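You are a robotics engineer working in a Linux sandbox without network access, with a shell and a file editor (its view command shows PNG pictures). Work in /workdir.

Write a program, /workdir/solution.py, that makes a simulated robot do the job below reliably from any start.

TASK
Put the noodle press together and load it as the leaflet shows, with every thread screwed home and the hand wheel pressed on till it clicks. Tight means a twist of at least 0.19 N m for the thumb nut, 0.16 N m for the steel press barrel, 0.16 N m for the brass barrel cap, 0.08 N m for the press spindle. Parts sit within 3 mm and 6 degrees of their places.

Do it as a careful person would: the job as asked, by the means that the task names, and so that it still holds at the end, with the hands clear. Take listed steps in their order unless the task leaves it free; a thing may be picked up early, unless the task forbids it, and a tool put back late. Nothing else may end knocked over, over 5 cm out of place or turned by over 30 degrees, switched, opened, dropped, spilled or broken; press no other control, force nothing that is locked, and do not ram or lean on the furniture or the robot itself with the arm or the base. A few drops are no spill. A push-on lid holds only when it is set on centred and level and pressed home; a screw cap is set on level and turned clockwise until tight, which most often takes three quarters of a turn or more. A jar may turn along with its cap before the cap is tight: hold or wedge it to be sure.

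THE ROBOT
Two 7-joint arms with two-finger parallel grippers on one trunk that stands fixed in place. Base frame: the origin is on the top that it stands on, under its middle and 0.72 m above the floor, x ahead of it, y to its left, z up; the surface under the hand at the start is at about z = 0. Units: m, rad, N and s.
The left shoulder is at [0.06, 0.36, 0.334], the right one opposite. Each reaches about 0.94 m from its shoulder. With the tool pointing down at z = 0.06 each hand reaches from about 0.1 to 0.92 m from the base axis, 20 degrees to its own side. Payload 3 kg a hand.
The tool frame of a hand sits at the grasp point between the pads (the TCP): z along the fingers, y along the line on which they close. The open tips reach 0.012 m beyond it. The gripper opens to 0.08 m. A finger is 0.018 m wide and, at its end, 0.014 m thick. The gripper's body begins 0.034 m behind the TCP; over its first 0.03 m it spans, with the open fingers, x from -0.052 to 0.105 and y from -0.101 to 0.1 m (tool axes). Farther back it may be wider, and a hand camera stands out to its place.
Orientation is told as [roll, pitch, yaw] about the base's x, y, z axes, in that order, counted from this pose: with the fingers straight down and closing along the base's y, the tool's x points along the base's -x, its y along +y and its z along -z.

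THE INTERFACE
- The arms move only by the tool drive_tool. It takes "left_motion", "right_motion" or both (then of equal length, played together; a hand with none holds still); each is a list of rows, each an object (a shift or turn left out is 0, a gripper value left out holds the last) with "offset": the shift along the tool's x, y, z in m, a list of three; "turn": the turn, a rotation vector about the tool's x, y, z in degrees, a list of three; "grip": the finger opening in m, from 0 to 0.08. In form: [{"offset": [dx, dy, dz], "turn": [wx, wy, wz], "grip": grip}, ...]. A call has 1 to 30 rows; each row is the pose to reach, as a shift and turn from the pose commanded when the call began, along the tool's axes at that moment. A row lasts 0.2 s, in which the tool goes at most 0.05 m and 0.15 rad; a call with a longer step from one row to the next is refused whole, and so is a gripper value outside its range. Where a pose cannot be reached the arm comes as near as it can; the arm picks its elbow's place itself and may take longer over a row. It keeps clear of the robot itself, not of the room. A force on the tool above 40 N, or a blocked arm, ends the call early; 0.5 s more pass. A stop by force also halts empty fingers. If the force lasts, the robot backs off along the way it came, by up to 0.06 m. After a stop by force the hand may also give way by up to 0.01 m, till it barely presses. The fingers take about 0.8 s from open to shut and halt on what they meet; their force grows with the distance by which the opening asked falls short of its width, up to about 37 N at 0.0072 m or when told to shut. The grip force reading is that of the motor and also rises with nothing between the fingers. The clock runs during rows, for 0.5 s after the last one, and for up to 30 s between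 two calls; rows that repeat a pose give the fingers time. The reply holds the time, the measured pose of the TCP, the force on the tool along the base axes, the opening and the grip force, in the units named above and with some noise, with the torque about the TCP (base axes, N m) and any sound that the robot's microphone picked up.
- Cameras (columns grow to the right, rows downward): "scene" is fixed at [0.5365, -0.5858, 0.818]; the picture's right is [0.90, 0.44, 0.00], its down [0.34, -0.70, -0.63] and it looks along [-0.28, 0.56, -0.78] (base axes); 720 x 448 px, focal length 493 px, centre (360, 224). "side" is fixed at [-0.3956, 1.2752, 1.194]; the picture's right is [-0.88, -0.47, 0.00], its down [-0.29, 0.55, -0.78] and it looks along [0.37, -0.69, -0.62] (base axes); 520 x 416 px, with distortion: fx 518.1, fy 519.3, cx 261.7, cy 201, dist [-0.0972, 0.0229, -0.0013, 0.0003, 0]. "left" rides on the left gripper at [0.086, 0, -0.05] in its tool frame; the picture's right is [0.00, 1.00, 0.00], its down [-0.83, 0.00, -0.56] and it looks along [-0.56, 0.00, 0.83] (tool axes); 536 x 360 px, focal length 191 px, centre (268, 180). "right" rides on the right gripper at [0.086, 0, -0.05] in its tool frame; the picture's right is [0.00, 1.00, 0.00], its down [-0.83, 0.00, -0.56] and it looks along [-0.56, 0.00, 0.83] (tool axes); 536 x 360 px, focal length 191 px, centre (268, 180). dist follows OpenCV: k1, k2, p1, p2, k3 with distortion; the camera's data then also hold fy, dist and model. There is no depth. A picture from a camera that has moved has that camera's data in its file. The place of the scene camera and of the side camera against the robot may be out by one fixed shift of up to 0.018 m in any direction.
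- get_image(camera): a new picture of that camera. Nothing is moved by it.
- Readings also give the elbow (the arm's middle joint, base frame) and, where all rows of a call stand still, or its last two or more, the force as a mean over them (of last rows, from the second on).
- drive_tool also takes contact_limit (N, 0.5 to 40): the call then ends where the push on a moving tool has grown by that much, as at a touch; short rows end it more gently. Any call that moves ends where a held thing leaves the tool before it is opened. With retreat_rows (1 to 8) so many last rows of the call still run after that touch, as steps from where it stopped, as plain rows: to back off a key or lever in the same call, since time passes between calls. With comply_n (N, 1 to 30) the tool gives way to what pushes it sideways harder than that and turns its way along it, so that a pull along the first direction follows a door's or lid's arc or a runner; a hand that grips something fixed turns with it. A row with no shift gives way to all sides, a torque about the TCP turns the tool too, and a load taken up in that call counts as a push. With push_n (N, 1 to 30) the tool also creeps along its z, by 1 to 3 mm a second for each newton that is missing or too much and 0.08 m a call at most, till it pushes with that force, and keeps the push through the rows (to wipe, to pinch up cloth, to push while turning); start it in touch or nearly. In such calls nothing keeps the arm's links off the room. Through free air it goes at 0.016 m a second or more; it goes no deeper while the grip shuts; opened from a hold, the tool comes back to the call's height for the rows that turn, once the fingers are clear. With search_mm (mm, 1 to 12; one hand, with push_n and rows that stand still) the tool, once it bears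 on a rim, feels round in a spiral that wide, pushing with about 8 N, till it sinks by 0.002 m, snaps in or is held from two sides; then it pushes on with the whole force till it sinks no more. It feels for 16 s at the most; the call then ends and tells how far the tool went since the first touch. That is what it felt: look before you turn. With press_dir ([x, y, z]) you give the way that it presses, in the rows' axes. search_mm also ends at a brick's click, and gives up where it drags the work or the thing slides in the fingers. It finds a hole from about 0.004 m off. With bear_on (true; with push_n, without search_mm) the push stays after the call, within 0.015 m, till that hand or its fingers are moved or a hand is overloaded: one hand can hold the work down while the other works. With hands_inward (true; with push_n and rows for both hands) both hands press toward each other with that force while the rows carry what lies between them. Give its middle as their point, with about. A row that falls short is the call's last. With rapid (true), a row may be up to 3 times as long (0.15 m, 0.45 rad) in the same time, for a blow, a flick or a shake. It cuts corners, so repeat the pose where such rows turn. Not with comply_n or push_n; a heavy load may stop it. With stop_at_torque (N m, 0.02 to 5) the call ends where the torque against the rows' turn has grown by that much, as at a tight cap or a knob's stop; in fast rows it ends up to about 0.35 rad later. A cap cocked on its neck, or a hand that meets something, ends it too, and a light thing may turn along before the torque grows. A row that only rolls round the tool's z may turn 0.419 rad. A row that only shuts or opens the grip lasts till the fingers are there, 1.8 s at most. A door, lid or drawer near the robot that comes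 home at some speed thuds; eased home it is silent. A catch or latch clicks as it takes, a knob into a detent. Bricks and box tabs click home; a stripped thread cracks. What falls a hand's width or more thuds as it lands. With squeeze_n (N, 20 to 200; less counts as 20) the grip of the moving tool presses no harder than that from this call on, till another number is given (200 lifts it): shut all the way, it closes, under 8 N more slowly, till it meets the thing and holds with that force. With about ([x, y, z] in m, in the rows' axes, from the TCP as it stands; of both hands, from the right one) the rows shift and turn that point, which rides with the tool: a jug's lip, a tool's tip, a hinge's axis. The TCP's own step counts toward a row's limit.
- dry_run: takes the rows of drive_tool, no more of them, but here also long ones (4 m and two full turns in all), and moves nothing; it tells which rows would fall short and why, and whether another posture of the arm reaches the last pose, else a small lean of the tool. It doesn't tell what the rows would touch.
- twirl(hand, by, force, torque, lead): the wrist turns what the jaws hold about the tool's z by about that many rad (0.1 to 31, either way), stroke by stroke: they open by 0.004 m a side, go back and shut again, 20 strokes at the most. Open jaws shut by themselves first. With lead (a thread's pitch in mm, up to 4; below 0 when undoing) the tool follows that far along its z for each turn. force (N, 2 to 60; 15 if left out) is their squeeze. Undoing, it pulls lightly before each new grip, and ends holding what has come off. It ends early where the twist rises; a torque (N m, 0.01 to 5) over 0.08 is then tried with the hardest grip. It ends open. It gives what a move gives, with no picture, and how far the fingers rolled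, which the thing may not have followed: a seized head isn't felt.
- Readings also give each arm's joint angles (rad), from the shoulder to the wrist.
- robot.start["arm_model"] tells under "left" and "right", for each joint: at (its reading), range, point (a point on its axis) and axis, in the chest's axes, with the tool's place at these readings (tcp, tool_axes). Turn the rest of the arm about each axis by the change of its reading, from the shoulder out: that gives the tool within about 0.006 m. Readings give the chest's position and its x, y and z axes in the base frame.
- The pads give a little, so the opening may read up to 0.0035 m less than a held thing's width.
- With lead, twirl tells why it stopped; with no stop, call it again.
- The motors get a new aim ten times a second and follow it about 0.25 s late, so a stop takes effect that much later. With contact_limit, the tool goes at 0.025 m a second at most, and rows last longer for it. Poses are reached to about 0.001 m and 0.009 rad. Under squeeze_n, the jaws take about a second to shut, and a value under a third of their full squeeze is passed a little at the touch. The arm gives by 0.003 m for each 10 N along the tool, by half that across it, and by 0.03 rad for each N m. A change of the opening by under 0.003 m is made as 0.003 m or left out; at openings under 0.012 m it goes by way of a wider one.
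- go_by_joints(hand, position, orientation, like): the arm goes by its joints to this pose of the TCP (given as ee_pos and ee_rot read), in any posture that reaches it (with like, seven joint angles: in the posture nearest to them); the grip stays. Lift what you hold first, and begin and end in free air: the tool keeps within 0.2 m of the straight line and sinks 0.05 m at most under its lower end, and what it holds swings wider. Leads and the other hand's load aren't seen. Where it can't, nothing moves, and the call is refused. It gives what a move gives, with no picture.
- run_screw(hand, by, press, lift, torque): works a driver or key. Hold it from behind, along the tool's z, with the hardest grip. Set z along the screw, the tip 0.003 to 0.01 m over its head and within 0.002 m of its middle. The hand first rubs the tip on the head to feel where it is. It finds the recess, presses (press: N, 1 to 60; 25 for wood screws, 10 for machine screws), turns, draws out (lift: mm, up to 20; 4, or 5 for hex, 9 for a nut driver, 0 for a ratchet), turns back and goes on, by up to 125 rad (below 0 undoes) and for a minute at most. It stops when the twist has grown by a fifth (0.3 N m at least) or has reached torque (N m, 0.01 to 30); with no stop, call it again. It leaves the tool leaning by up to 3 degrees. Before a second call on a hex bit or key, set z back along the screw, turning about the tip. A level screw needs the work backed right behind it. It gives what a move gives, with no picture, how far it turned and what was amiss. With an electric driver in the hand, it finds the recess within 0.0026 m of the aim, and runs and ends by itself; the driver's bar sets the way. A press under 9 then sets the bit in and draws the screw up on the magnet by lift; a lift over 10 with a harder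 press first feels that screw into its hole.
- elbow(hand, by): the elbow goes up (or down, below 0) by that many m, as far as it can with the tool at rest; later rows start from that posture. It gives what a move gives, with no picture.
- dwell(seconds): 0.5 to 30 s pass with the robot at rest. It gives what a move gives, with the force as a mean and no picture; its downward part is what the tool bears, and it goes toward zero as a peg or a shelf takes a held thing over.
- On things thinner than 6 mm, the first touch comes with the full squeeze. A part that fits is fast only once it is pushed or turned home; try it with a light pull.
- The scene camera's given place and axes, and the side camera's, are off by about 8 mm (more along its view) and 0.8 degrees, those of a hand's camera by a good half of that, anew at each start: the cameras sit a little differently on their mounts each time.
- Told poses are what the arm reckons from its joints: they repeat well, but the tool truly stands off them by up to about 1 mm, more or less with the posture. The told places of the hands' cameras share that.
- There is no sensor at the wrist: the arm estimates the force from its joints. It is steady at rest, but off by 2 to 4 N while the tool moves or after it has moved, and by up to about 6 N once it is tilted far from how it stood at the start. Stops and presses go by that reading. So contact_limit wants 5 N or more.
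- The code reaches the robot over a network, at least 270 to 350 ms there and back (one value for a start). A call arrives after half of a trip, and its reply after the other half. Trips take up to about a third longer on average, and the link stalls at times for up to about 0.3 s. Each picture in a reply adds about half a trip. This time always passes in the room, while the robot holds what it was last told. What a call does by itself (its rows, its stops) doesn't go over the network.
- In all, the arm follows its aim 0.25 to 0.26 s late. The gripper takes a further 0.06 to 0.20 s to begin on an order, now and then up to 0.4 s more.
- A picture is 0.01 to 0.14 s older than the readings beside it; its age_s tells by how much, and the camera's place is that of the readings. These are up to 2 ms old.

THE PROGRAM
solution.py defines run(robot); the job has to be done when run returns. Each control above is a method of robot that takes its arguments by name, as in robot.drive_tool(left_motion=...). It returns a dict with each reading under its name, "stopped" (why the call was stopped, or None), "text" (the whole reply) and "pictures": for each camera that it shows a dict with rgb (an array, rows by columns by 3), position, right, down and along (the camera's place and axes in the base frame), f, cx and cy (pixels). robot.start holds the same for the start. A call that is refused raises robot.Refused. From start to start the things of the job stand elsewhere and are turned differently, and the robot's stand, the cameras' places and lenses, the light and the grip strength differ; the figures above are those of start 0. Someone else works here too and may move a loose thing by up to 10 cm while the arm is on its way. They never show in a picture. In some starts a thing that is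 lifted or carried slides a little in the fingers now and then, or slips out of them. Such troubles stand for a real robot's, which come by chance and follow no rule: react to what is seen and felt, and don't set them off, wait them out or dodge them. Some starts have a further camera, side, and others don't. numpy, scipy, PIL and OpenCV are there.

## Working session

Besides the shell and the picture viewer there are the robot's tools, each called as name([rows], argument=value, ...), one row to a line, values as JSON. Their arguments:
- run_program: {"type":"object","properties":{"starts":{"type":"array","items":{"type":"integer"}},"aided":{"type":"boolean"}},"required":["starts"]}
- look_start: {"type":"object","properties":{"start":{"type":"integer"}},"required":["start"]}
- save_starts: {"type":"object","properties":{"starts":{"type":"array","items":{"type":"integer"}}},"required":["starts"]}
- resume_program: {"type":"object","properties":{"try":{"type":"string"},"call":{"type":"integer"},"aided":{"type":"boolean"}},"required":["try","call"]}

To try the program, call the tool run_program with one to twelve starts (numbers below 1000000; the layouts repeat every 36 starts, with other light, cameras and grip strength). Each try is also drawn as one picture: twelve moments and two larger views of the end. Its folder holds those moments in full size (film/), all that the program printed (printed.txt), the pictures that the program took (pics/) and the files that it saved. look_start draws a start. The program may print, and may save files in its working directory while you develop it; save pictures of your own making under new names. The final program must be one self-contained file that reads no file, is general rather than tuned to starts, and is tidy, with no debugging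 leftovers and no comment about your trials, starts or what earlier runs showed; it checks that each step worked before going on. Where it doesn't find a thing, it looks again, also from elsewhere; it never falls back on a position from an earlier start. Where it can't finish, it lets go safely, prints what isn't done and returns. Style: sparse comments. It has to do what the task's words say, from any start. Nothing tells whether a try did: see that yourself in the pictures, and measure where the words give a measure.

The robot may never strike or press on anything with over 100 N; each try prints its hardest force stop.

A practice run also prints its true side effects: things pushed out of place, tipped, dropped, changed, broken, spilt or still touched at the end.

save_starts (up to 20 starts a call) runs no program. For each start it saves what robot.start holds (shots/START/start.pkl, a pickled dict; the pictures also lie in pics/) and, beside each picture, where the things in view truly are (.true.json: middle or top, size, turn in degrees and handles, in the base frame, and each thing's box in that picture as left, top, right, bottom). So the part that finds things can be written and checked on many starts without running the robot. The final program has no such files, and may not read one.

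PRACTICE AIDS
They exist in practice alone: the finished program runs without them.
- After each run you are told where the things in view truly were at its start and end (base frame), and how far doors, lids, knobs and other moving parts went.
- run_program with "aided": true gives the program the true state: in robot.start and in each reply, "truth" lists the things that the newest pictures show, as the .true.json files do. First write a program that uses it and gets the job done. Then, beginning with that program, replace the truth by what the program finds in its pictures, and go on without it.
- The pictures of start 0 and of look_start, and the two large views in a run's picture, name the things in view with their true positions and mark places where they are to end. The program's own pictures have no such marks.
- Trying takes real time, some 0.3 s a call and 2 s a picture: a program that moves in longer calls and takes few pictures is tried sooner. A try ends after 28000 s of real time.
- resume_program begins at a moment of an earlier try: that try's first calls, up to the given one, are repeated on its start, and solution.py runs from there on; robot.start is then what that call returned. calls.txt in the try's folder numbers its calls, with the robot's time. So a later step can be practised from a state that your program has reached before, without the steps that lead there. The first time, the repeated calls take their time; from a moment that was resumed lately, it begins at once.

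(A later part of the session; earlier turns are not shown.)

```bash
cd /workdir; cat dev/vision.py dev/shapes.py
```

```text
class Lathe:
    """A turned solid from its outline of (radius, height) in mm; a single pair is only a drawn circle."""

    def __init__(self, *outline, at=(0, 0), smooth=()):
        self.outline, self.at = np.array(outline, float) / 1000, np.r_[at, 0] / 1000
        radius, height = self.outline.T
        self.low = self.at + [-radius.max(), -radius.max(), height.min()]
        self.high = self.at + [radius.max(), radius.max(), height.max()]
        self.section = np.zeros((int(np.ptp(height) / 2e-4) + 3, int(radius.max() / 2e-4) + 3), np.uint8)
        cv2.fillPoly(self.section, [np.round((self.outline - [0, height.min()]) / 2e-4 + [0, 1]).astype(np.int32)], 1)
        self.section = cv2.erode(self.section, np.ones((3, 3), np.uint8)) > 0
        points, tangents = [], []
        for i, (r, z) in enumerate(self.outline):
            if r > 0 and i not in smooth:
                a = np.linspace(0, 2 * np.pi, 4 * int(3 + r / 0.0019), endpoint=False)
                points.append(np.c_[r * np.cos(a), r * np.sin(a), 0 * a + z] + self.at)
                tangents.append(np.c_[-np.sin(a), np.cos(a), 0 * a])
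        self.creases = np.vstack(points), np.vstack(tangents)

    def inside(self, points):
        row = np.round((points[..., 2] - self.low[2]) / 2e-4 + 1).astype(int)
        column = np.round(np.hypot(points[..., 0] - self.at[0], points[..., 1] - self.at[1]) / 2e-4).astype(int)
        return self.section[row.clip(0, len(self.section) - 1), column.clip(0, self.section.shape[1] - 1)]

    def edges(self, eye):
        out, eye = [self.creases], eye - self.at
        for (r0, z0), (r1, z1) in zip(self.outline, self.outline[1:]):
            if z1 - z0 > 0.0025 and r0 > 0:
                cosine = (r0 + (r1 - r0) / (z1 - z0) * (eye[2] - z0)) / max(np.hypot(eye[0], eye[1]), 1e-6)
                for a in np.arctan2(eye[1], eye[0]) + np.arccos(cosine) * np.array([-1, 1]) if abs(cosine) < 1 else ():
                    out.append(stroke(self.at + [r0 * np.cos(a), r0 * np.sin(a), z0],
                                      self.at + [r1 * np.cos(a), r1 * np.sin(a), z1]))
        return [np.vstack(x) for x in zip(*out)]


class Block:
    """A box in mm from its half widths and heights, with a square hole of some half width from above."""

    def __init__(self, half, bottom, top, at=(0, 0), hole=0.0):
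        self.at, self.hole = np.r_[at, 0] / 1000, hole / 1000
        self.low = self.at + np.r_[-half[0], -half[1], bottom] / 1000
        self.high = self.at + np.r_[half[0], half[1], top] / 1000
        lines = []
        for size in [half] + [(hole, hole)] * bool(hole):
            corners = np.array([[1, 1, 0], [-1, 1, 0], [-1, -1, 0], [1, -1, 0]]) * np.r_[size, 0] / 1000 + self.at
            for a, b in zip(corners, np.roll(corners, 1, 0)):
                lines.append(stroke(a + self.high[2] * UP, b + self.high[2] * UP))
                if size is half:
                    lines.append(stroke(a + self.low[2] * UP, b + self.low[2] * UP))
                    lines.append(stroke(a + self.low[2] * UP, a + self.high[2] * UP))
        self.creases = [np.vstack(x) for x in zip(*lines)]

    def inside(self, points):
        within = ((points > self.low + 2e-4) & (points < self.high - 2e-4)).all(-1)
        return within & (abs(points - self.at)[..., :2].max(-1) > self.hole + 2e-4) if self.hole else within

    def edges(self, eye):
        return self.creases


def stroke(a, b):
    count = int(np.linalg.norm(b - a) / 0.00243) + 1
    return a + (b - a) * (np.arange(count)[:, None] + 0.5) / count, np.tile(unit(b - a), (count, 1))


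class Thing:
    """A shape at a pose; `free` holds the shifts and turns that a fit may give it, each as large as is likely."""

    def __init__(self, name, p, R=np.eye(3), shape=None):
        self.name, self.shape = name, shape or SHAPES[name]
        self.p, self.R = np.array(p, float), np.array(R, float)
        self.free = ON_TABLE if name in ANGULAR else ON_TABLE[:2]

    yaw = property(lambda self: np.arctan2(self.R[1, 0], self.R[0, 0]))
    axis = property(lambda self: self.R[:, 2])

    def at(self, local):
        return self.p + np.asarray(local, float) @ self.R.T

    def moved(self, twist):
        self.p = self.p + twist[:3]
        self.R = Rotation.from_rotvec(twist[3:]).as_matrix() @ self.R

    def hides(self, points, eye):
        points, eye = (points - self.p) @ self.R, (eye - self.p) @ self.R
        length = np.linalg.norm(eye - points, axis=1)
        rays = (eye - points) / length[:, None] + 1e-12
        hidden = np.zeros(len(points), bool)
        for solid in self.shape:
            a, b = (solid.low - points) / rays, (solid.high - points) / rays
            enter, leave = np.minimum(a, b).max(1).clip(3e-4), np.minimum(np.maximum(a, b).min(1), length)
            hit = np.flatnonzero((leave > enter) & ~hidden)
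            steps = np.linspace(enter[hit], leave[hit], 40, axis=1)
            hidden[hit] = solid.inside(points[hit, None] + steps[..., None] * rays[hit, None]).any(1)
        return hidden

    def outline(self, view, others=()):
        """Points on the edges that a view can see, with the edges' normals in the picture."""
        edges = [solid.edges((view.eye - self.p) @ self.R) for solid in self.shape]
        points, tangents = (np.vstack(x) for x in zip(*edges))
        points, tangents = self.at(points), tangents @ self.R.T
        keep = view.shows(points)
        points, tangents = points[keep], tangents[keep]
        for thing in (self, *view.fingers, *others):
            keep = ~thing.hides(points, view.eye)
            points, tangents = points[keep], tangents[keep]
        along = view.project(points + 1e-4 * tangents) - view.project(points)
        length = np.linalg.norm(along, axis=1)
        keep = length > 0.3e-4 * view.f / np.linalg.norm(points - view.eye, axis=1)
        return points[keep], (along[:, ::-1] * [-1, 1])[keep] / length[keep, None]


class Lens:
    """How a camera truly sits against its told place: a shift and a turn along the picture's axes, and a zoom."""

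    def __init__(self):
        self.error = np.zeros(7)


class View:
    def __init__(self, picture, lens, mount=None, opening=0.08):
        self.rgb, self.lens = picture['rgb'].astype(np.float32), lens
        self.told_f, self.centre = picture['f'], np.array([picture['cx'], picture['cy']]) - 0.5
        self.told = np.array(picture['position'])
        self.told_axes = Rotation.from_matrix(np.stack([picture[k] for k in ('right', 'down', 'along')], 1)).as_matrix()
        self.fingers = ()
        if mount is not None:
            self.R = self.told_axes @ mount[1].T
            self.p = self.told - self.R @ mount[0]
            self.fingers = (Thing('fingers', self.p, self.R, finger_shape(opening * 1000)),)
        self.soft = cv2.GaussianBlur(np.sqrt(self.rgb + 12), (0, 0), 0.7)
        gx, gy = (cv2.Sobel(self.soft, cv2.CV_32F, *order, scale=1 / 8) for order in ((1, 0), (0, 1)))
        power = (gx * gx + gy * gy).sum(2)
        self.noise = max(float(np.sqrt(np.percentile(power, 30))), 0.015)
        scale = cv2.dilate(power, np.ones((3, 3), np.uint8)) + (3 * self.noise + 0.03) ** 2
        grain = np.dstack([(gx * gx - gy * gy).sum(2) / scale, 2 * (gx * gy).sum(2) / scale])
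        self.grain = cv2.GaussianBlur(grain, (0, 0), 0.5)

    eye = property(lambda self: self.told + self.told_axes @ self.lens.error[:3])
    axes = property(lambda self: self.told_axes @ Rotation.from_rotvec(self.lens.error[3:6]).as_matrix())
    f = property(lambda self: self.told_f * (1 + self.lens.error[6]))

    def project(self, points):
        local = (points - self.eye) @ self.axes
        return self.centre + self.f * local[..., :2] / local[..., 2:].clip(1e-3)

    def shows(self, points, border=4):
        pixels = self.project(points)
        return ((pixels > border) & (pixels < np.array(self.rgb.shape[1::-1]) - 1 - border)).all(-1)

    def on_plane(self, pixels, height):
        rays = np.concatenate([(pixels - self.centre) / self.f, np.ones_like(pixels[..., :1])], -1) @ self.axes.T
        return self.eye + rays * (height - self.eye[2]) / rays[..., 2:].clip(None, -1e-3)

    def pixel_size(self, point):
        return (point - self.eye) @ self.axes[:, 2] / self.f

    def lens_levers(self, points, lever):
        zoom = (lever @ self.axes[:, 2]) * ((points - self.eye) @ self.axes[:, 2])
        return -np.c_[lever @ self.told_axes, np.cross(points - self.eye, lever) @ self.axes, zoom]

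    def offsets(self, points, normals, reach):
        """How far along each normal the picture's nearest clear edge lies, and how clear it is."""
        steps = np.arange(-reach - 1.5, reach + 1.6, 0.5)
        pixels = self.project(points)[:, None] + steps[:, None] * normals[:, None]
        aside = (normals[:, ::-1] * [1, -1])[:, None]
        profile = sum(sample(self.soft, pixels + k * aside) for k in (-0.8, 0, 0.8)) / 3
        slope = np.linalg.norm(profile[:, 2:] - profile[:, :-2], axis=2)
        before, here, after, steps = slope[:, :-2], slope[:, 1:-1], slope[:, 2:], steps[2:-2]
        clear = here ** 2 / (here ** 2 + (3 * self.noise + 0.05) ** 2)
        worth = ((here >= before) & (here > after)) * clear * here ** 0.3 * np.exp(-0.7 * (steps / reach) ** 2)
        rows, best = np.arange(len(points)), worth.argmax(1)
        a, b, c = before[rows, best], here[rows, best], after[rows, best]
        offset = steps[best] + 0.25 * ((a - c) / np.minimum(a - 2 * b + c, -1e-6)).clip(-1, 1)
        return offset, clear[rows, best] * (worth[rows, best] > 0)


def sample(image, pixels):
    pixels = np.asarray(pixels, np.float32)
    flat = pixels.reshape(len(pixels), -1, 2)
    values = cv2.remap(image, flat, None, cv2.INTER_LINEAR, borderMode=cv2.BORDER_REPLICATE)
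    return values.reshape(pixels.shape[:-1] + image.shape[2:])


def finger_shape(opening):
    return [Block((11, half), low, high, at=(0, s * (opening / 2 + middle))) for s in (-1, 1)
            for half, middle, low, high in ((8, 7, -10, 13.5), (10, 14, -24, -10), (14, 15, -45, -24))]


def pulls(thing, view, others, reach):
    """For each edge point: its pull in pixels, its weight, and how the picture moves along the normal with it."""
    points, normals = thing.outline(view, others)
    if len(points) < 8:
        return None
    offset, weight = view.offsets(points, normals, reach)
    local = (points - view.eye) @ view.axes
    lever = np.c_[normals, -(normals * local[:, :2]).sum(1) / local[:, 2]] * view.f / local[:, 2:]
    return points, offset, weight, lever @ view.axes.T


def adjust(things, views, others=(), reaches=(3, 2, 1.5, 1.5), lenses=()):
    """Draws the things' edges onto those of the pictures, moving the things and the given lenses."""
    sizes = [len(thing.free) for thing in things] + [7] * len(lenses)
    slots = [slice(end - size, end) for size, end in zip(sizes, np.cumsum(sizes))]
    total = np.zeros(sum(sizes))
    for slot, lens in zip(slots[len(things):], lenses):
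        total[slot] = lens.error / LENS_SPREAD
    for reach in reaches:
        rows, wanted, weights = [], [], []
        for view in views:
            for thing, slot in zip(things, slots):
                found = pulls(thing, view, [x for x in others if x is not thing], reach)
                if found is None:
                    continue
                points, offset, weight, lever = found
                row = np.zeros((len(points), len(total)))
                row[:, slot] = np.c_[lever, np.cross(points - thing.p, lever)] @ thing.free.T
                if view.lens in lenses:
                    row[:, slots[len(things) + lenses.index(view.lens)]] = view.lens_levers(points, lever) * LENS_SPREAD
                rows.append(row), wanted.append(offset), weights.append(weight)
        if not rows:
            return
        rows, wanted, weights = np.vstack(rows), np.concatenate(wanted), np.concatenate(weights)
        step = np.zeros(len(total))
        for _ in range(6):
            weighted = rows.T * weights / (1 + ((rows @ step - wanted) / (0.3 * reach)) ** 2)
            step = np.linalg.solve(weighted @ rows + np.eye(len(total)), weighted @ wanted - total)
        total += step
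        for thing, slot in zip(things, slots):
            thing.moved(step[slot] @ thing.free)
        for slot, lens in zip(slots[len(things):], lenses):
            lens.error = total[slot] * LENS_SPREAD


def agreement(thing, views, others=(), shifts=np.zeros((1, 3)), most=400):
    """How well the pictures' edges run along the thing's, for each of some shifts of it: about 0 to 0.8."""
    total, count = np.zeros(len(shifts)), 0
    for view in views:
        points, normals = thing.outline(view, others)
        if len(points) < 8:
            continue
        keep = np.linspace(0, len(points) - 1, min(most, len(points))).astype(int)
        points, (nx, ny) = points[keep], normals[keep].T
        grain = sample(view.grain, view.project(points[:, None] + shifts))
        weight = len(normals) / view.pixel_size(thing.p)
        total += weight * np.einsum('nsk,nk->s', grain, np.c_[nx * nx - ny * ny, 2 * nx * ny]) / len(points)
        count += weight
    return total / max(count, 1e-9)


def grid(first, second, radius, step):
    a = np.arange(-int(radius / step), int(radius / step) + 1) * step
    u, v = (x.ravel() for x in np.meshgrid(a, a))
    keep = np.hypot(u, v) <= radius
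    return u[keep, None] * first + v[keep, None] * second


def search(thing, views, radius, turns=(0.0,), others=()):
    """Slides and turns a thing over the table to where it fits best; gives the agreement there."""
    step = max(1.2 * min(view.pixel_size(thing.p) for view in views), radius / 25)
    shifts = grid(*np.eye(3)[:2], radius, step)
    R, best = thing.R, (-1.0, 0, thing.R)
    for angle in turns:
        thing.R = turn(2, angle) @ R
        score = agreement(thing, views, others, shifts, 120)
        if score.max() > best[0]:
            best = score.max(), shifts[score.argmax()], thing.R
    thing.p, thing.R = thing.p + best[1], best[2]
    adjust([thing], views, others)
    return agreement(thing, views, others)[0]


ON_TABLE = np.array([[0.01, 0, 0, 0, 0, 0], [0, 0.01, 0, 0, 0, 0], [0, 0, 0, 0, 0, 0.2]])
LENS_SPREAD = np.array([0.005, 0.005, 0.008, 0.01, 0.01, 0.01, 0.01])
ANGULAR = ('base', 'bridge', 'rack', 'leg', 'spindle', 'leaflet')
SPAN = 0.068
SHAPES = {
    'base': [Block((83, 50.5), 0, 10), Lathe((34.3, 10), (38.2, 10), (38.2, 13.2), (34.3, 13.2)),
             *(Block((11.3, 11.3), 10, 30, at=(x, 0), hole=7.3) for x in (-68, 68))],
    'rack': [Block((75, 24), 0, 5), *(Block((13.8, 13.8), 5, 22, at=(x, 0), hole=9.1) for x in (-50, 0, 50))],
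    'dish': [Lathe((0, 0), (33, 0), (44, 16), (44, 22), (41, 22), (41, 16.3), (30.6, 4.3), (0, 4.3))],
    'leg': [Block((7, 7), 0, 63), Lathe((0, 63), (4, 63), (4, 85.5), (0, 85.5))],
    'bridge': [Lathe((18, 0), (32, 0), (32, 9), (25.5, 9), (25.5, 19.5), (22.7, 19.5), (22.7, 9), (18, 9)),
               *(Block((27, 13), 0, 9, at=(x, 0)) for x in (-56, 56)), *(Lathe((4.4, 9), at=(x, 0)) for x in (-68, 68))],
    'nut': [Lathe((3.8, 2.5), (13, 2.5), (13, 15), (3.8, 15), smooth=(0,))],
    'die': [Lathe((0, 0), (22, 0), (22, 7.5), (0, 7.5))],
    'ring': [Lathe((18.6, 0), (22, 0), (22, 7.5), (18.6, 7.5))],
    'barrel': [Lathe((18.5, 0), (29, 0), (29, 17.3), (22.6, 17.3), (22.6, 64), (19.9, 64), (18.5, 62.2), smooth=(0,))],
    'dough': [Lathe((0, 0), (16.9, 0), (16.9, 32.5), (0, 32.5))],
    'piston': [Lathe((0, 0), (18, 0), (18, 11.2), (7.9, 11.2), (7.9, 21.8), (0, 21.8))],
    'cap': [Lathe((6.3, 0), (27, 0), (27, 15.6), (11.9, 15.6), (11.9, 26), (7.1, 26), (6.3, 24.4), smooth=(0,))],
    'spindle': [Lathe((0, 0), (5.7, 0), (5.7, 36.3), (12.1, 36.3), (12.1, 47.8), (3.6, 47.8), (3.6, 59), (0, 59))],
    'wheel': [Lathe((0, 0), (26.3, 0), (26.3, 14.5), (8.2, 17), (0, 17))],
}
```

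```bash
cd /workdir; cat dev/x5.py dev/x5run.py dev/x6run.py
```

```text
import pickle, time, os
np.set_printoptions(precision=1,suppress=True,linewidth=170)
def extra(r):
    return [l for l in r['text'].split('\n') if l and not l.startswith(('left_','right_','t:','chest','left joints','right joints','stops so far','stopped'))]
def cloud(t):
    return t.at(np.vstack([s.creases[0] for s in t.shape]))
def blocks_of(t):
    return [prism(t.at(s.creases[0]),t.yaw) for s in t.shape]
def box(c,h,top): return prism([[c[0]+a*h[0],c[1]+b*h[1],top] for a in(-1,1) for b in(-1,1)])
GRIP={'dish':(.0285,.003),'leg':(.057,.014),'bridge':(.0145,.064),'nut':(.0145,.026),'die':(.0145,.044),'ring':(.0145,.044),'barrel':(.052,.045),'dough':(.034,.034),'piston':(.0265,.016),'cap':(.0145,.054),'wheel':(.0145,.053),'spindle':(0,.024)}
class Bot:
    def __init__(s,robot,state=None):
        s.robot=robot; s.last=robot.start; s.arms=[Arm(s,h) for h in('left','right')]; s.shots=[]; s.n=0
        s.lens={h:Lens() for h in('left','right')}
        s.lens['right'].error=np.array([8.51,.09,.33,10.94,6.39,-8.09,-4.5])/1000; s.lens['left'].error=np.array([.52,3.12,8.63,-.37,-.58,3.92,-4.7])/1000
        st=pickle.load(open('/workdir/shots/0/start.pkl','rb')); s.mount={}
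        for h in s.lens:
            pic=st['pictures'][h]; R=Rotation.from_euler('xyz',st[h+'_ee_rot']).as_matrix()@DOWN
            s.mount[h]=R.T@(pic['position']-st[h+'_ee_pos']), R.T@Rotation.from_matrix(np.stack([pic[k] for k in('right','down','along')],1)).as_matrix()
        T=lambda n,x,y,z=0,yaw=0: Thing(n,[x,y,z],turn(2,np.radians(yaw)))
        s.th={'base':T('base',.316,.0503,0,90),'rack':T('rack',.416,.185,0,-91),'leg':T('leg',.417,.235,.005,-91),'leg2':T('leg',.416,.185,.005,-91),'dish':T('dish',.257,.207),'bridge':T('bridge',.131,.044,0,65),'die':T('die',.132,.192),'ring':T('ring',.177,-.137),'dough':T('dough',.09,-.206),'piston':T('piston',.411,-.071),'nut':T('nut',.377,.338),'nut2':T('nut',.353,.281),'barrel':T('barrel',.35,-.34),'cap':T('cap',.285,-.158),'wheel':T('wheel',.41,-.235),'spindle':Thing('spindle',[.250,.3315,.0052],turn(2,np.radians(168))@turn(1,np.radians(80)))}
        lf=box([0.63,0.027],(0.13,0.22),0.245)
        s.room=[np.vstack([lf,[-0.74,0,0.67,-0.74*0.495]]),box([0.62,0.71],(0.14,0.22),0.245),box([0.357,0.5],(0.03,0.1),0.09),box([-0.03,0],(0.082,0.03),0.1),box([-0.01,0],(0.045,0.045),0.055),np.array([[-1,0,0,-0.73]])]
        s.active=None; s.placed=[]
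        if state:
            d=pickle.load(open(state,'rb'))
            for k,(p,R) in d['th'].items(): s.th[k].p,s.th[k].R=p,R
            s.active=next(a for a in s.arms if a.side==d['active']); s.placed=d['placed']; s.n=d['n']
    def save(s,tag):
        pickle.dump(dict(th={k:(t.p,t.R) for k,t in s.th.items()},active=s.active and s.active.side,placed=s.placed,n=s.n),open(f'state_{tag}.pkl','wb')); print('== saved',tag,'call',s.n,'t',s.last['t'])
        pickle.dump(s.shots,open('shots.pkl','wb'))
    def call(s,name,**k):
        s.n+=1
        try: r=getattr(s.robot,name)(**k)
        except s.robot.Refused as e:
            print('   refused',name,e); raise
        s.last=r
        if extra(r) or r['stopped']: print('   ',name,(r['stopped'] or '')[:100],extra(r))
        return r
    def ask(s,name,**k):
        s.n+=1
        try: r=getattr(s.robot,name)(**k)
        except s.robot.Refused as e:
            print('   refused',name,e); raise
        if 'every row is in reach' not in r['text']: print('   dry',r['text'][:400].replace('\n',' | '))
        return r['text']
    def look(s,a,tag):
        pic=s.robot.get_image(camera=a.side)['pictures'][a.side]; s.n+=1
        s.shots.append(dict(tag=tag,cam=a.side,pic=pic,last={k:v for k,v in s.last.items() if k!='pictures'}))
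        return View(pic,s.lens[a.side],s.mount[a.side],a.opening)
    def blocks(s,skip=()):
        return s.room+[b for k,t in s.th.items() if k not in skip for b in blocks_of(t)]
    def use(s,a):
        if s.active is not a and not a.twin.travel(PARKED,s.blocks()+[FLOOR]): raise RuntimeError('park')
        s.active=a
    def rank(s,a,options,blocks,opening):
        out=[]
        for poses,extra in options:
            gap=min(hand_gap(p,R,blocks,hand_balls(opening)) for p,R in poses)
            if gap<0.0005: continue
            q,c=a.posture(poses,blocks)
            if q is not None: out.append((c+0.25*abs(q-a.q).max()*(a is s.active)+extra+3*max(0,1-gap/0.02)**2,poses,q))
        return sorted(out,key=lambda x:x[0])
    def go(s,a,opts,blocks,allblocks,opening,grip=None):
        for cost,poses,q in s.rank(a,opts,blocks,opening)[:6]:
            if a.travel(q,allblocks+[FLOOR],poses[1:],grip):
                print('   at cost %.1f q'%cost,np.round(q,2).tolist(),'got',np.round(a.q,2).tolist(),'off',(a.p-poses[0][0])*1000,'t',s.last['t']); return poses
        raise RuntimeError('no way')
    def grasps(s,t,tilts):
        h,w=GRIP[t.name]
        if t.name=='spindle':
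            yaw=np.arctan2(t.axis[1],t.axis[0])
            for tilt in tilts:
                R=down(yaw)@turn(1,tilt); p=t.at([0,0,.042]); p[2]=0.002+0.012*np.cos(tilt)+0.009*abs(np.sin(tilt)); yield p,R
            return
        for yaw in {'leg':t.yaw+np.arange(4)*np.pi/2,'bridge':t.yaw+np.arange(2)*np.pi}.get(t.name,ALL):
            for tilt in tilts:
                R=down(yaw)@turn(1,tilt); p=t.p+max(h,0.0025+0.012*np.cos(tilt)+0.009*abs(np.sin(tilt)))*UP
                yield p+R[:,1]*0.0425*(t.name=='dish'),R
    def pick(s,key,a,close=None,tilts=(0,)):
        t=s.th[key]; s.use(a); h,w=GRIP[t.name]; op=min(0.08,w+0.02)
        poses=s.go(a,[([(p+0.05*UP,R),(p,R)],0) for p,R in s.grasps(t,tilts)],s.blocks([key]),s.blocks(),op,op)
        a.line(grip=op,rest=2); v=s.look(a,'pre '+key); p0=t.p.copy(); R=poses[0][1]; yaw0=t.yaw
        sc=search(t,[v],0.004,others=[x for x in s.th.values() if x is not t and np.linalg.norm(x.p-t.p)<0.1])
        D=turn(2,t.yaw-yaw0); R=D@R; p=D@(poses[1][0]-p0)+t.p
        print('pick',key,a.side,'score %.2f'%sc,t.p*1000,'yaw %.0f'%np.degrees(np.arctan2(-R[1,0],-R[0,0])))
        a.line(p+0.02*UP,R); a.line(p,R,contact_limit=10,rest=1)
        if callable(close): close(a)
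        else: a.grip(**(close or dict(opening=0.0,squeeze_n=200)))
        print('   gripped %.1f force'%(a.opening*1000),a.reading('gripper_force'),a.force,(a.p-p)*1000)
        a.hp,a.hR=a.R.T@(t.p-a.p),a.R.T@t.R; a.hp[1]=a.hp[1] if t.name=='dish' else 0
        c=(cloud(t)-a.p)@a.R; c=c[::max(1,len(c)//40)]; a.load=np.c_[c,np.full(len(c),0.001)]
        a.line(a.p+(0.045 if t.name=='leg' else 0.035)*UP,speed=0.1)
    def hover(s,key,a,goal,Rs,above,refs=('base',),pitch=0.005):
        t=s.th[key]; opts=[([(goal-R@a.hp+above*UP,R),(goal-R@a.hp,R)],0) for R in Rs]
        poses=s.go(a,opts,s.blocks([key,'base']+s.placed*(key!='spindle')),s.blocks([key]),a.opening+0.01)
        a.line(*poses[0],rest=2); v=s.look(a,'hold '+key)
        t.p,t.R=v.p+v.R@a.hp,v.R@a.hR; x,y,z=v.R.T; O=np.zeros(3)
        t.free=np.array([np.r_[x*.002,O],np.r_[y*.0005,O],np.r_[z*.0005,O],np.r_[O,y*pitch]]+[np.r_[O,z*.02]]*(t.name=='bridge')+[np.r_[O,x*.02]]*(t.name=='dish'))
        oc=[s.th[k] for k in s.placed]; adjust([t],[v],oc)
        hp,hR=v.R.T@(t.p-v.p),v.R.T@t.R
        print('   held: score %.2f'%agreement(t,[v],oc)[0],'shift',(hp-a.hp)*1000,'turn',Rotation.from_matrix(hR@a.hR.T).as_rotvec(degrees=True),'opening %.1f'%(a.opening*1000),'yaw %.0f'%np.degrees(np.arctan2(-v.R[1,0],-v.R[0,0])))
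        a.hp,a.hR=hp,hR
        for k in refs:
            r=s.th[k]; c=Thing(r.name,r.p,r.R); adjust([c],[v],[t]+[x for x in oc if x is not r]); print('   ref',k,'score %.2f'%agreement(c,[v],[t]+[x for x in oc if x is not r])[0],(c.p-r.p)*1000,'%.1f'%np.degrees(c.yaw-r.yaw))
        return poses[0][1]
    def lower(s,a,goal,R,start,limit=7,deeper=0.002):
        p=goal-R@a.hp; a.line(p+start*UP,R,speed=0.06,rest=2); f0=a.force
        ok=a.line(p-deeper*UP,R,contact_limit=limit,rest=2); s.report(a,goal,'lowered %s'%ok,f0)
    def report(s,a,goal,tag,f0=0):
        print('   ',tag,'part at',(a.p+a.R@a.hp-[*goal[:2],0])*1000,'force',a.force-f0,'torque',np.round(a.reading('torque'),2).tolist(),'open %.1f'%(a.opening*1000),'q7 %.2f'%a.q[6],'t',s.last['t'])
    def release(s,key,a,z=None,wider=0.012,rise=0.045):
        t=s.th[key]; t.p,t.R=a.p+a.R@a.hp,a.R@a.hR
        if z is not None: t.p[2]=z
        a.grip(min(0.08,a.opening+wider)); a.load=np.zeros((0,4)); a.line(a.p+rise*UP,speed=0.12,rest=2)
        s.check(key,a)
    def check(s,key,a):
        t=s.th[key]; v=s.look(a,'after '+key); oc=[s.th[k] for k in s.placed if k!=key]
        t.R=np.eye(3) if key=='spindle' else turn(2,t.yaw); t.free=np.vstack([ON_TABLE*[[.1],[.1],[.1]],[0,0,.005,0,0,0]]); sh=np.arange(-12,6,.5)[:,None]*UP/1000
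        t.p=t.p+sh[agreement(t,[v],oc,sh).argmax()]; adjust([t],[v],oc)
        print('   after: score %.2f'%agreement(t,[v],oc)[0],(t.p-s.th['base'].p)*1000,'yaw %.1f'%np.degrees(t.yaw))
        print('   truth',[(x['name'],x['centre'],x['tilt'],x['yaw']) for x in s.last.get('truth',[]) if x['centre'][2]>0.1 and x['name']!='leaflet'])
        if key not in s.placed: s.placed.append(key)
    def twirl(s,a,g,torque,lead,n=4,force=15):
        for i in range(n):
            r=s.call('twirl',hand=a.side,by=31,force=force,torque=torque,lead=lead); s.report(a,g,'twirl')
            if r['stopped']: break
FLOOR=np.array([[0,0,1,0.0]])
ALL=np.arange(24)*np.pi/12
DOWNS=[down(y) for y in ALL]
def soft(a):
    for w in (0.0335,0.0325,0.0315,0.030):
        a.grip(w); a.line(rest=2); f=a.reading('gripper_force'); print('   soft',w,a.opening,f)
        if f>1.5: break
        a.grip(0.04)
def run(robot):
    b=Bot(robot,'/workdir/runs/009_start0/state_barrel.pkl'); L,Rr=b.arms; B=b.th['base']
    k='barrel'; t=b.th[k]; L.hp=np.array([0,0,.052]); L.hR=L.R.T@t.R; g=B.at([0,0,.086])
    L.line(t.p+0.052*UP,speed=0.05,contact_limit=8); b.twirl(L,g,0.26,1.5,1); b.release(k,L); b.save('barrel2')
    k='dough'; b.pick(k,L,close=soft); g=B.at([0,0,.129]); R=b.hover(k,L,g,DOWNS,0.045,refs=('base','barrel')); b.lower(L,g,R,0.026,5,0); b.release(k,L,z=0.092); b.save(k)
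    k='piston'; b.pick(k,L); g=B.at([0,0,.136]); R=b.hover(k,L,g,DOWNS,0.04,refs=('base','barrel')); b.lower(L,g,R,0.019,5,0); b.release(k,L,z=0.128); b.save(k)
    k='cap'; b.pick(k,L); g=B.at([0,0,.140]); R=b.hover(k,L,g,DOWNS,0.035,refs=('base','barrel')); b.lower(L,g,R,0.015,6)
    b.twirl(L,g,0.26,1.5); b.release(k,L); b.save(k)
    k='spindle'; b.pick(k,Rr,tilts=(0.0,0.26,-0.26,0.52,0.78)); a=Rr; g=b.th['cap'].at([0,0,0.016]); g[:2]=B.p[:2]
    R=b.hover(k,a,g,[turn(2,y)@a.hR.T for y in ALL],0.04,refs=('cap',),pitch=0.03); t=b.th[k]
    ax=R@a.hR[:,2]; R=lean(ax*[-1,-1,0],np.arccos(ax[2]))@R if ax[2]<0.99999 else R
    b.lower(a,g,R,0.016,5); b.save('spindle_in'); b.look(a,'in')
    a.grip(a.opening+0.012); b.look(a,'in2'); t.p,t.R=a.p+a.R@a.hp,a.R@a.hR; a.load=np.zeros((0,4)); a.line(a.p-0.05*a.R[:,2],speed=0.08,rest=2); b.check(k,a); b.save(k)
def run(robot):
    b=Bot(robot); L,Rr=b.arms; rng=np.random.default_rng(int(abs(L.p).sum()*1e5))
    room=[np.array([[0,0,1,0.11]]),np.array([[0,0,1,0.25],[-0.74,0,0.67,-0.74*0.43]]),np.array([[-1,0,0,-0.78]])]
    pickle.dump({k:v for k,v in robot.start.items()},open('start.pkl','wb'))
    for a in b.arms: a.line(np.r_[min(a.p[0],0.58),a.p[1],0.37] if a.p[0]>0.58 and a.p[2]>0.29 else np.r_[a.p[:2],0.37])
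    order=sorted(b.arms,key=lambda a:-a.outward*a.p[1])
    for a in order: print('park',a.side,a.travel(PARKED,room),a.p*1000,np.round(a.q,2).tolist())
    for a in b.arms:
        for q1,r,z,flip,tilt in((-0.9,.36,.24,0,.45),(-0.1,.36,.24,0,.45),(0.7,.36,.24,0,.45),(1.3,.36,.24,0,.45),(1.1,.42,.24,1,0),(0.6,.46,.26,1,0),(-0.2,.42,.26,1,0),(-0.9,.42,.24,.5,0.2)):
            az=-a.outward*q1; p=a.shoulder*[1,1,0]+[r*np.cos(az),r*np.sin(az),z]; R=down(az-a.outward*flip*3.0)@turn(1,tilt)
            q,c=a.posture([(p,R)],room); ok=q is not None and a.travel(q,room)
            print(a.side,q1,flip,ok,'%.1f'%c,None if q is None else np.round(q,2).tolist(),np.round(a.q,2).tolist(),(a.p-p)*1000,b.last['t'])
            if ok: a.line(rest=1); b.look(a,'survey')
        print('park',a.travel(PARKED,room))
    b.save('survey'); data=[]; t0=time.time()
    for a in b.arms:
        n=0
        while n<30:
            own=rng.random()<0.5; c=(a if own else a.twin).shoulder; ang=rng.uniform(-2,2); r=rng.uniform(0.12,0.32)
            p=np.array([c[0]+r*np.cos(ang),c[1]+r*np.sin(ang),rng.choice([0.016,0.03,0.06,0.1,0.18])]); R=down(rng.uniform(-3.14,3.14))@turn(1,rng.choice([0,0,.3,-.3,.6,.8]))
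            poses=[(p+0.05*UP,R),(p,R)]; q,cost=a.posture(poses,[])
            if q is None: continue
            legs=next(a.routes(q,[FLOOR]),None)
            if legs is None: continue
            P=sum(legs,[])+poses[1:]; picked=[P[i] for i in np.unique(np.linspace(0,len(P)-1,30).round().astype(int))]; n+=1
            try: txt=robot.dry_run(**{a.side+'_motion':a.rows(picked)})['text']
            except robot.Refused as e: txt='refused '+str(e)
            data.append(dict(side=a.side,own=own,q=q,cost=cost,poses=picked,text=txt,twin=a.twin.q))
    pickle.dump(data,open('dry.pkl','wb')); print('dry real s',time.time()-t0)
```

View /workdir/start0/pics/000_scene.png

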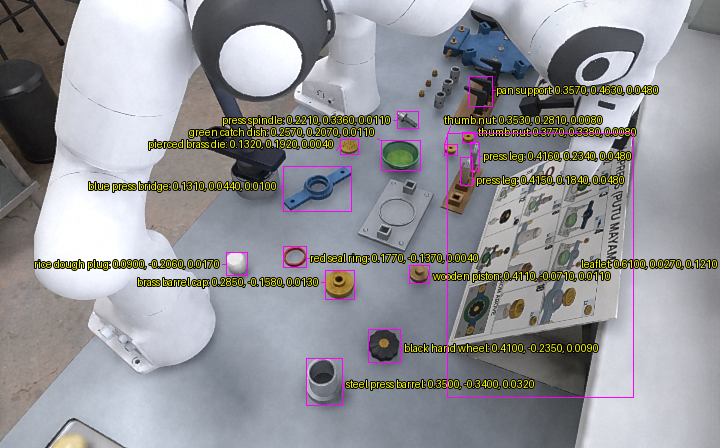

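View /workdir/tmp/leaf0.png

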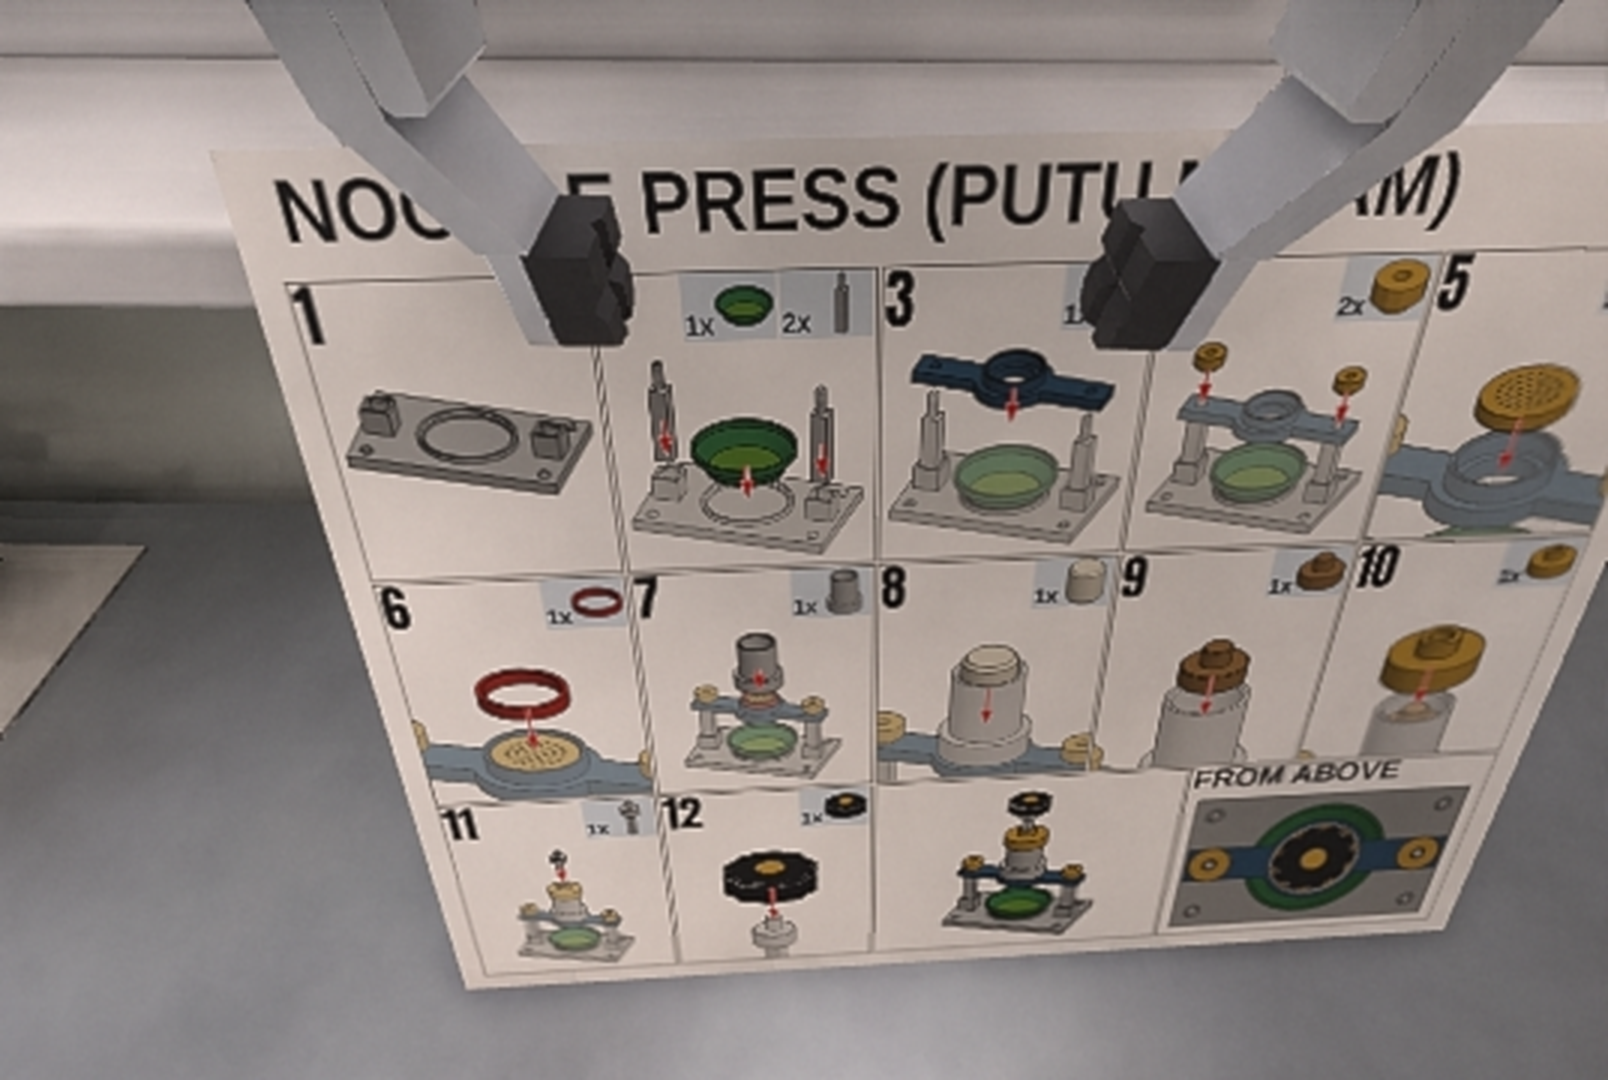

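```bash
cd /workdir; cat tmp/dv.py tmp/mock.py tmp/q4.py tmp/q3.py tmp/mont.py; ls runs; ls runs/011_start0 runs/012_start36; tail -30 runs/011_start0/printed.txt
```

```text
import sys,pickle,os,glob,json
os.chdir('/workdir')
for f in ('kin','motion','vision','shapes'):
    if os.path.exists(f'dev/{f}.py'): exec(open(f'dev/{f}.py').read())
from PIL import Image
np.set_printoptions(precision=2,suppress=True,linewidth=170)
def mount_of(start,h):
    pic=start['pictures'][h]; R=Rotation.from_euler('xyz',start[h+'_ee_rot']).as_matrix()@DOWN
    return R.T@(pic['position']-start[h+'_ee_pos']), R.T@Rotation.from_matrix(np.stack([pic[k] for k in('right','down','along')],1)).as_matrix()
def load(run,s):
    start=pickle.load(open(f'shots/{s%36}/start.pkl','rb')); S=pickle.load(open(run+'/shots.pkl','rb'))
    lens={h:Lens() for h in('left','right','scene')}
    V=[View(x['pic'],lens[x['cam']],mount_of(start,x['cam']) if x['cam']!='scene' else None,x['last'].get(x['cam']+'_opening',0.08)) for x in S]
    for v,x in zip(V,S): v.tag=x['tag']; v.cam=x['cam']
    return V,lens
def draw(v,things,zoom=3,size=(160,140),centre=None,others=(),label=''):
    c=v.project(things[0].p+[0,0,0.01]) if centre is None else np.array(centre,float)
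    o=np.round(c-np.array(size)/2)
    M=np.array([[zoom,0,(0.5-o[0])*zoom-0.5],[0,zoom,(0.5-o[1])*zoom-0.5]],float)
    im=cv2.warpAffine(v.rgb.astype(np.uint8),M,(int(size[0]*zoom),int(size[1]*zoom)),flags=cv2.INTER_CUBIC)
    for t in things:
        P,n=t.outline(v,[x for x in others if x is not t])
        for u in v.project(P): cv2.circle(im,tuple(np.round((M@np.r_[u,1])*16).astype(int)),14,(255,0,255),-1,cv2.LINE_AA,4)
    cv2.putText(im,label,(3,15),0,0.5,(255,255,0))
    return im
def sheet(ims,cols=3,out='tmp/a.png'):
    ims=list(ims)
    while len(ims)%cols: ims.append(ims[0]*0)
    Image.fromarray(np.vstack([np.hstack(ims[i:i+cols]) for i in range(0,len(ims),cols)])).save(out)
def measure(items,views,lenses=(),reaches=(3,2,2,1.5,1.5,1.2),sig=1.5):
    """items: (thing, builder, dims dict name->value (free ones in list), views)"""
    for reach in reaches:
        sizes=[len(t.free)+len(fr) for t,b,d,fr,vs in items]+[7]*len(lenses)+[3]*len(views)
        sl=[slice(e-s,e) for s,e in zip(sizes,np.cumsum(sizes))]; N=sum(sizes)
        A=[];B=[];W=[]
        for (t,b,d,fr,vs),s in zip(items,sl):
            t.shape=b(**d)
            for v in vs:
                f=pulls(t,v,getattr(t,'occ',()),reach)
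                if f is None: continue
                P,o,w,lev=f; row=np.zeros((len(P),N))
                row[:,s.start:s.start+len(t.free)]=np.c_[lev,np.cross(P-t.p,lev)]@t.free.T
                eye=(v.eye-t.p)@t.R
                allp=lambda sh: t.at(np.vstack([x.edges(eye)[0] for x in sh]))
                P0=allp(t.shape); idx=np.linalg.norm(P[:,None]-P0,axis=2).argmin(1)
                for k,name in enumerate(fr):
                    P1=allp(b(**{**d,name:d[name]+1e-5}))
                    if len(P1)==len(P0): row[:,s.start+len(t.free)+k]=((P1-P0)[idx]*lev).sum(1)/1e-5*sig
                if v.lens in lenses:
                    row[:,sl[len(items)+lenses.index(v.lens)]]=v.lens_levers(P,lev)*LENS_SPREAD
                row[:,sl[len(items)+len(lenses)+views.index(v)]]=-lev*2e-4
                A.append(row);B.append(o);W.append(w)
        A=np.vstack(A);B=np.concatenate(B);W=np.concatenate(W); st=np.zeros(N)
        for _ in range(6):
            Wt=A.T*W/(1+((A@st-B)/(0.3*reach))**2); st=np.linalg.solve(Wt@A+np.eye(N)*2,Wt@B-2*np.r_[np.zeros(N-3*len(views)),np.concatenate([getattr(v,'slip',np.zeros(3))/2e-4 for v in views])])
        for (t,b,d,fr,vs),s in zip(items,sl):
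            t.moved(st[s][:len(t.free)]@t.free)
            for k,name in enumerate(fr): d[name]+=st[s][len(t.free)+k]*sig
            t.shape=b(**d)
        for s,l in zip(sl[len(items):],lenses): l.error=l.error+st[s]*LENS_SPREAD
        for s,v in zip(sl[len(items)+len(lenses):],views): v.told=v.told+st[s]*2e-4; v.slip=getattr(v,'slip',0)+st[s]*2e-4
    print('median residual',np.median(abs(A@st-B)))
    for t,b,d,fr,vs in items: print(t.name,t.p*1000,'yaw %.1f'%np.degrees(t.yaw),{k:round(float(x),1) for k,x in d.items()})
    for l in lenses: print('lens',l.error*1000)
# kinematic stand-in robot for offline smoke tests
import copy
class Mock:
    class Refused(Exception): pass
    def __init__(s,start):
        s.start=start; s.r={k:v for k,v in start.items() if k!='pictures'}; s.ch={h:Chain(h,start) for h in('left','right')}; s.r['text']=''; s.r['stopped']=None; s.rows=0
    def pose(s,h): return np.array(s.r[h+'_ee_pos']),Rotation.from_euler('xyz',s.r[h+'_ee_rot']).as_matrix()@DOWN
    def follow(s,h,rows,check):
        p0,R0=s.pose(h); q=np.array(s.r[h+'_joint angles']); pp,RR=p0,R0; out=None
        for row in rows:
            p=p0+R0@np.array(row.get('offset',[0,0,0.])); R=R0@Rotation.from_rotvec(row.get('turn',[0,0,0]),degrees=True).as_matrix()
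            if check: assert np.linalg.norm(p-pp)<=0.05 and angle_between(R,RR)<=0.15,(np.linalg.norm(p-pp),angle_between(R,RR))
            if np.linalg.norm(p-pp)>1e-6 or angle_between(R,RR)>1e-5:
                Q=s.ch[h].solve(p,R)
                if not len(Q): return out,False
                c=np.linalg.norm(Q-q,axis=1)+0.3*(abs(Q[:,2])+0.5*abs(Q[:,4])); 
                if abs(Q[c.argmin()]-q).max()>1.0: return out,False
                q=Q[c.argmin()]
            pp,RR=p,R; out=p,R,q
        return out,True
    def dry_run(s,left_motion=None,right_motion=None):
        h='left' if left_motion else 'right'
        return dict(text='every row is in reach' if s.follow(h,left_motion or right_motion,False)[1] else 'short')
    def drive_tool(s,left_motion=None,right_motion=None,**k):
        h='left' if left_motion else 'right'; rows=left_motion or right_motion; assert len(rows)<=30
        out,ok=s.follow(h,rows,True); s.r=dict(s.r); s.r['t']+=0.2*len(rows)+0.85
        if out: s.r[h+'_ee_pos']=out[0]; s.r[h+'_ee_rot']=Rotation.from_matrix(out[1]@DOWN).as_euler('xyz'); s.r[h+'_joint angles']=out[2]
        if 'grip' in rows[-1]: s.r[h+'_opening']=max(rows[-1]['grip'],0.024)
        s.r['text']='' if ok else 'mock fell short'
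        return s.r
    def twirl(s,**k): return dict(s.r,stopped='torque')
    def get_image(s,camera):
        pic=dict(s.start['pictures'][camera]); p,R=s.pose(camera); R0=Rotation.from_euler('xyz',s.start[camera+'_ee_rot']).as_matrix()@DOWN
        pic['position']=p+R@R0.T@(np.array(pic['position'])-s.start[camera+'_ee_pos'])
        for k in('right','down','along'): pic[k]=R@R0.T@np.array(pic[k])
        pic['rgb']=pic['rgb']*0+100
        return dict(pictures={camera:pic})
import os,sys; os.chdir('/workdir/tmp')
exec(open('/workdir/solution.py').read()); exec(open('/workdir/tmp/mock.py').read())
for s in sys.argv[1:]:
    st=pickle.load(open(f'/workdir/shots/{s}/start.pkl','rb'))
    t=time.time(); run(Mock(st)); print(time.time()-t)
exec(open('/workdir/tmp/dv.py').read())
def pic(f):
    d=json.load(open(f+'.json')); d['rgb']=np.array(Image.open(f+'.png').convert('RGB')); return d
def ortho(v,x0,x1,y0,y1,res=0.002,z=0):
    X,Y=np.meshgrid(np.arange(x1,x0,-res),np.arange(y1,y0,-res),indexing='ij'); P=np.dstack([X,Y,0*X+z])
    im=sample(v.rgb,v.project(P))*v.shows(P)[...,None]; im=im.astype(np.uint8).copy()
    for y in np.arange(np.ceil(y0*10)/10,y1,0.1):
        u=int((y1-y)/res); cv2.line(im,(u,0),(u,8),(255,255,0)); cv2.putText(im,'%.1f'%y,(u-10,20),0,0.35,(255,255,0))
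    for x in np.arange(np.ceil(x0*10)/10,x1,0.1):
        u=int((x1-x)/res); cv2.line(im,(0,u),(8,u),(255,255,0)); cv2.putText(im,'%.1f'%x,(10,u+4),0,0.35,(255,255,0))
    return im
if __name__=='__main__':
    ims=[ortho(View(pic(f),Lens()),-0.2,0.9,-1.3,1.5) for f in('runs/010_start0/pics/169_left','runs/009_start0/pics/000_right' if 0 else 'shots/5/pics/000_right')]
    sheet(ims,1)
import sys
from PIL import Image, ImageDraw
def mont(files,out,cols=2,scale=1.0,crop=None):
    ims=[Image.open(f).convert('RGB') for f in files]
    if crop: ims=[im.crop(crop) for im in ims]
    w,h=[int(v*scale) for v in ims[0].size]
    W=Image.new('RGB',(w*cols,h*((len(ims)+cols-1)//cols)))
    for k,im in enumerate(ims):
        t=im.resize((w,h),Image.LANCZOS); ImageDraw.Draw(t).text((3,3),files[k].split('/')[-1],fill=(255,255,0))
        W.paste(t,((k%cols)*w,(k//cols)*h))
    W.save(out)
if __name__=='__main__':
    a=sys.argv
    crop=None if a[4]=='-' else tuple(map(int,a[4].split(',')))
    mont(a[5:],a[1],int(a[2]),float(a[3]),crop)
003_start4
004_start0
005_start5
006_start0
007_start0
008_start0
009_start0
010_start0
011_start0
012_start36
012_start37
012_start38
012_start39
012_start40
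012_start41
012_start42
012_start43
012_start44
012_start45
012_start46
012_start47
runs/011_start0:
calls.txt
film
film.png
pics
printed.txt
shots.pkl
solution.py
state_barrel2.pkl

runs/012_start36:
calls.txt
dry.pkl
film
film.png
pics
printed.txt
shots.pkl
solution.py
start.pkl
state_survey.pkl
    twirl the twist at the wrist rose to the torque asked for ['fingers rolled: 0.035', 'strokes: 2']
    twirl part at [ 1.5  0.6 86. ] force [0.9 0.9 1.9] torque [-0.02, 0.25, 0.18] open 68.1 q7 -1.95 t 735.6
   after: score 0.60 [ 0.6  1.5 85.9] yaw -123.0
   truth [('steel press barrel', [0.316, 0.051, 0.118], 0, -89.0)]
== saved barrel2 call 213 t 738.4
   dry left hand would fall short: row 21, 22, 23 (row 21: the arm would meet the other arm; short by 0.035 m and 0.052 rad; no clear posture reaches the last pose from here; it does with the tool turned by [-0.506, 0.14, 0.0] rad about the base axes)
   dry left hand would fall short: row 24, 25, 26 (row 24: the arm would meet the other arm; short by 0.035 m and 0.052 rad; no clear posture reaches the last pose from here; it does with the tool turned by [-0.192, -0.192, 0.0] rad about the base axes)
   dry left hand would fall short: row 25, 26, 27, 28, 29, 30 (row 25: the arm would meet the other arm; short by 0.005 m and 0.0 rad; no clear posture reaches the last pose from here; it does with the tool turned by [-0.192, -0.192, 0.0] rad about the base axes)
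   dry left hand would fall short: row 22, 23, 24 (row 22: the arm would meet the other arm; short by 0.034 m and 0.052 rad; no clear posture reaches the last pose from here; it does with the tool turned by [-0.244, 0.07, 0.0] rad about the base axes)
   dry left hand would fall short: row 26, 27, 28 (row 26: the arm would meet the other arm; short by 0.035 m and 0.035 rad; no clear posture reaches the last pose from here; it does with the tool turned by [-0.14, -0.227, 0.0] rad about the base axes)
   dry left hand would fall short: row 26, 27, 28, 29, 30 (row 26: the arm would meet the other arm; short by 0.034 m and 0.035 rad; no clear posture reaches the last pose from here; it does with the tool turned by [-0.14, -0.227, 0.0] rad about the base axes)
   dry left hand would fall short: row 20, 21, 22 (row 20: the arm would meet the other arm; short by 0.034 m and 0.052 rad; no clear posture reaches the last pose from here; it does with the tool turned by [-0.524, 0.0, 0.0] rad about the base axes)
   dry left hand would fall short: row 28, 29, 30 (row 28: the arm would meet the other arm; short by 0.037 m and 0.052 rad; another posture of the arm reaches the last pose)
   dry left hand would fall short: row 25, 26, 27, 28, 29, 30 (row 25: the arm would meet the other arm; short by 0.004 m and 0.0 rad; another posture of the arm reaches the last pose)
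Traceback (most recent call last):
  File "solution.py", line 731, in run
    k='dough'; b.pick(k,L,close=soft); g=B.at([0,0,.129]); R=b.hover(k,L,g,DOWNS,0.045,refs=('base','barrel')); b.lower(L,g,R,0.026,5,0); b.release(k,L,z=0.092); b.save(k)
               ~~~~~~^^^^^^^^^^^^^^^^
  File "solution.py", line 673, in pick
    poses=s.go(a,[([(p+0.05*UP,R),(p,R)],0) for p,R in s.grasps(t,tilts)],s.blocks([key]),s.blocks(),op,op)
  File "solution.py", line 659, in go
    raise RuntimeError('no way')
RuntimeError: no way
```

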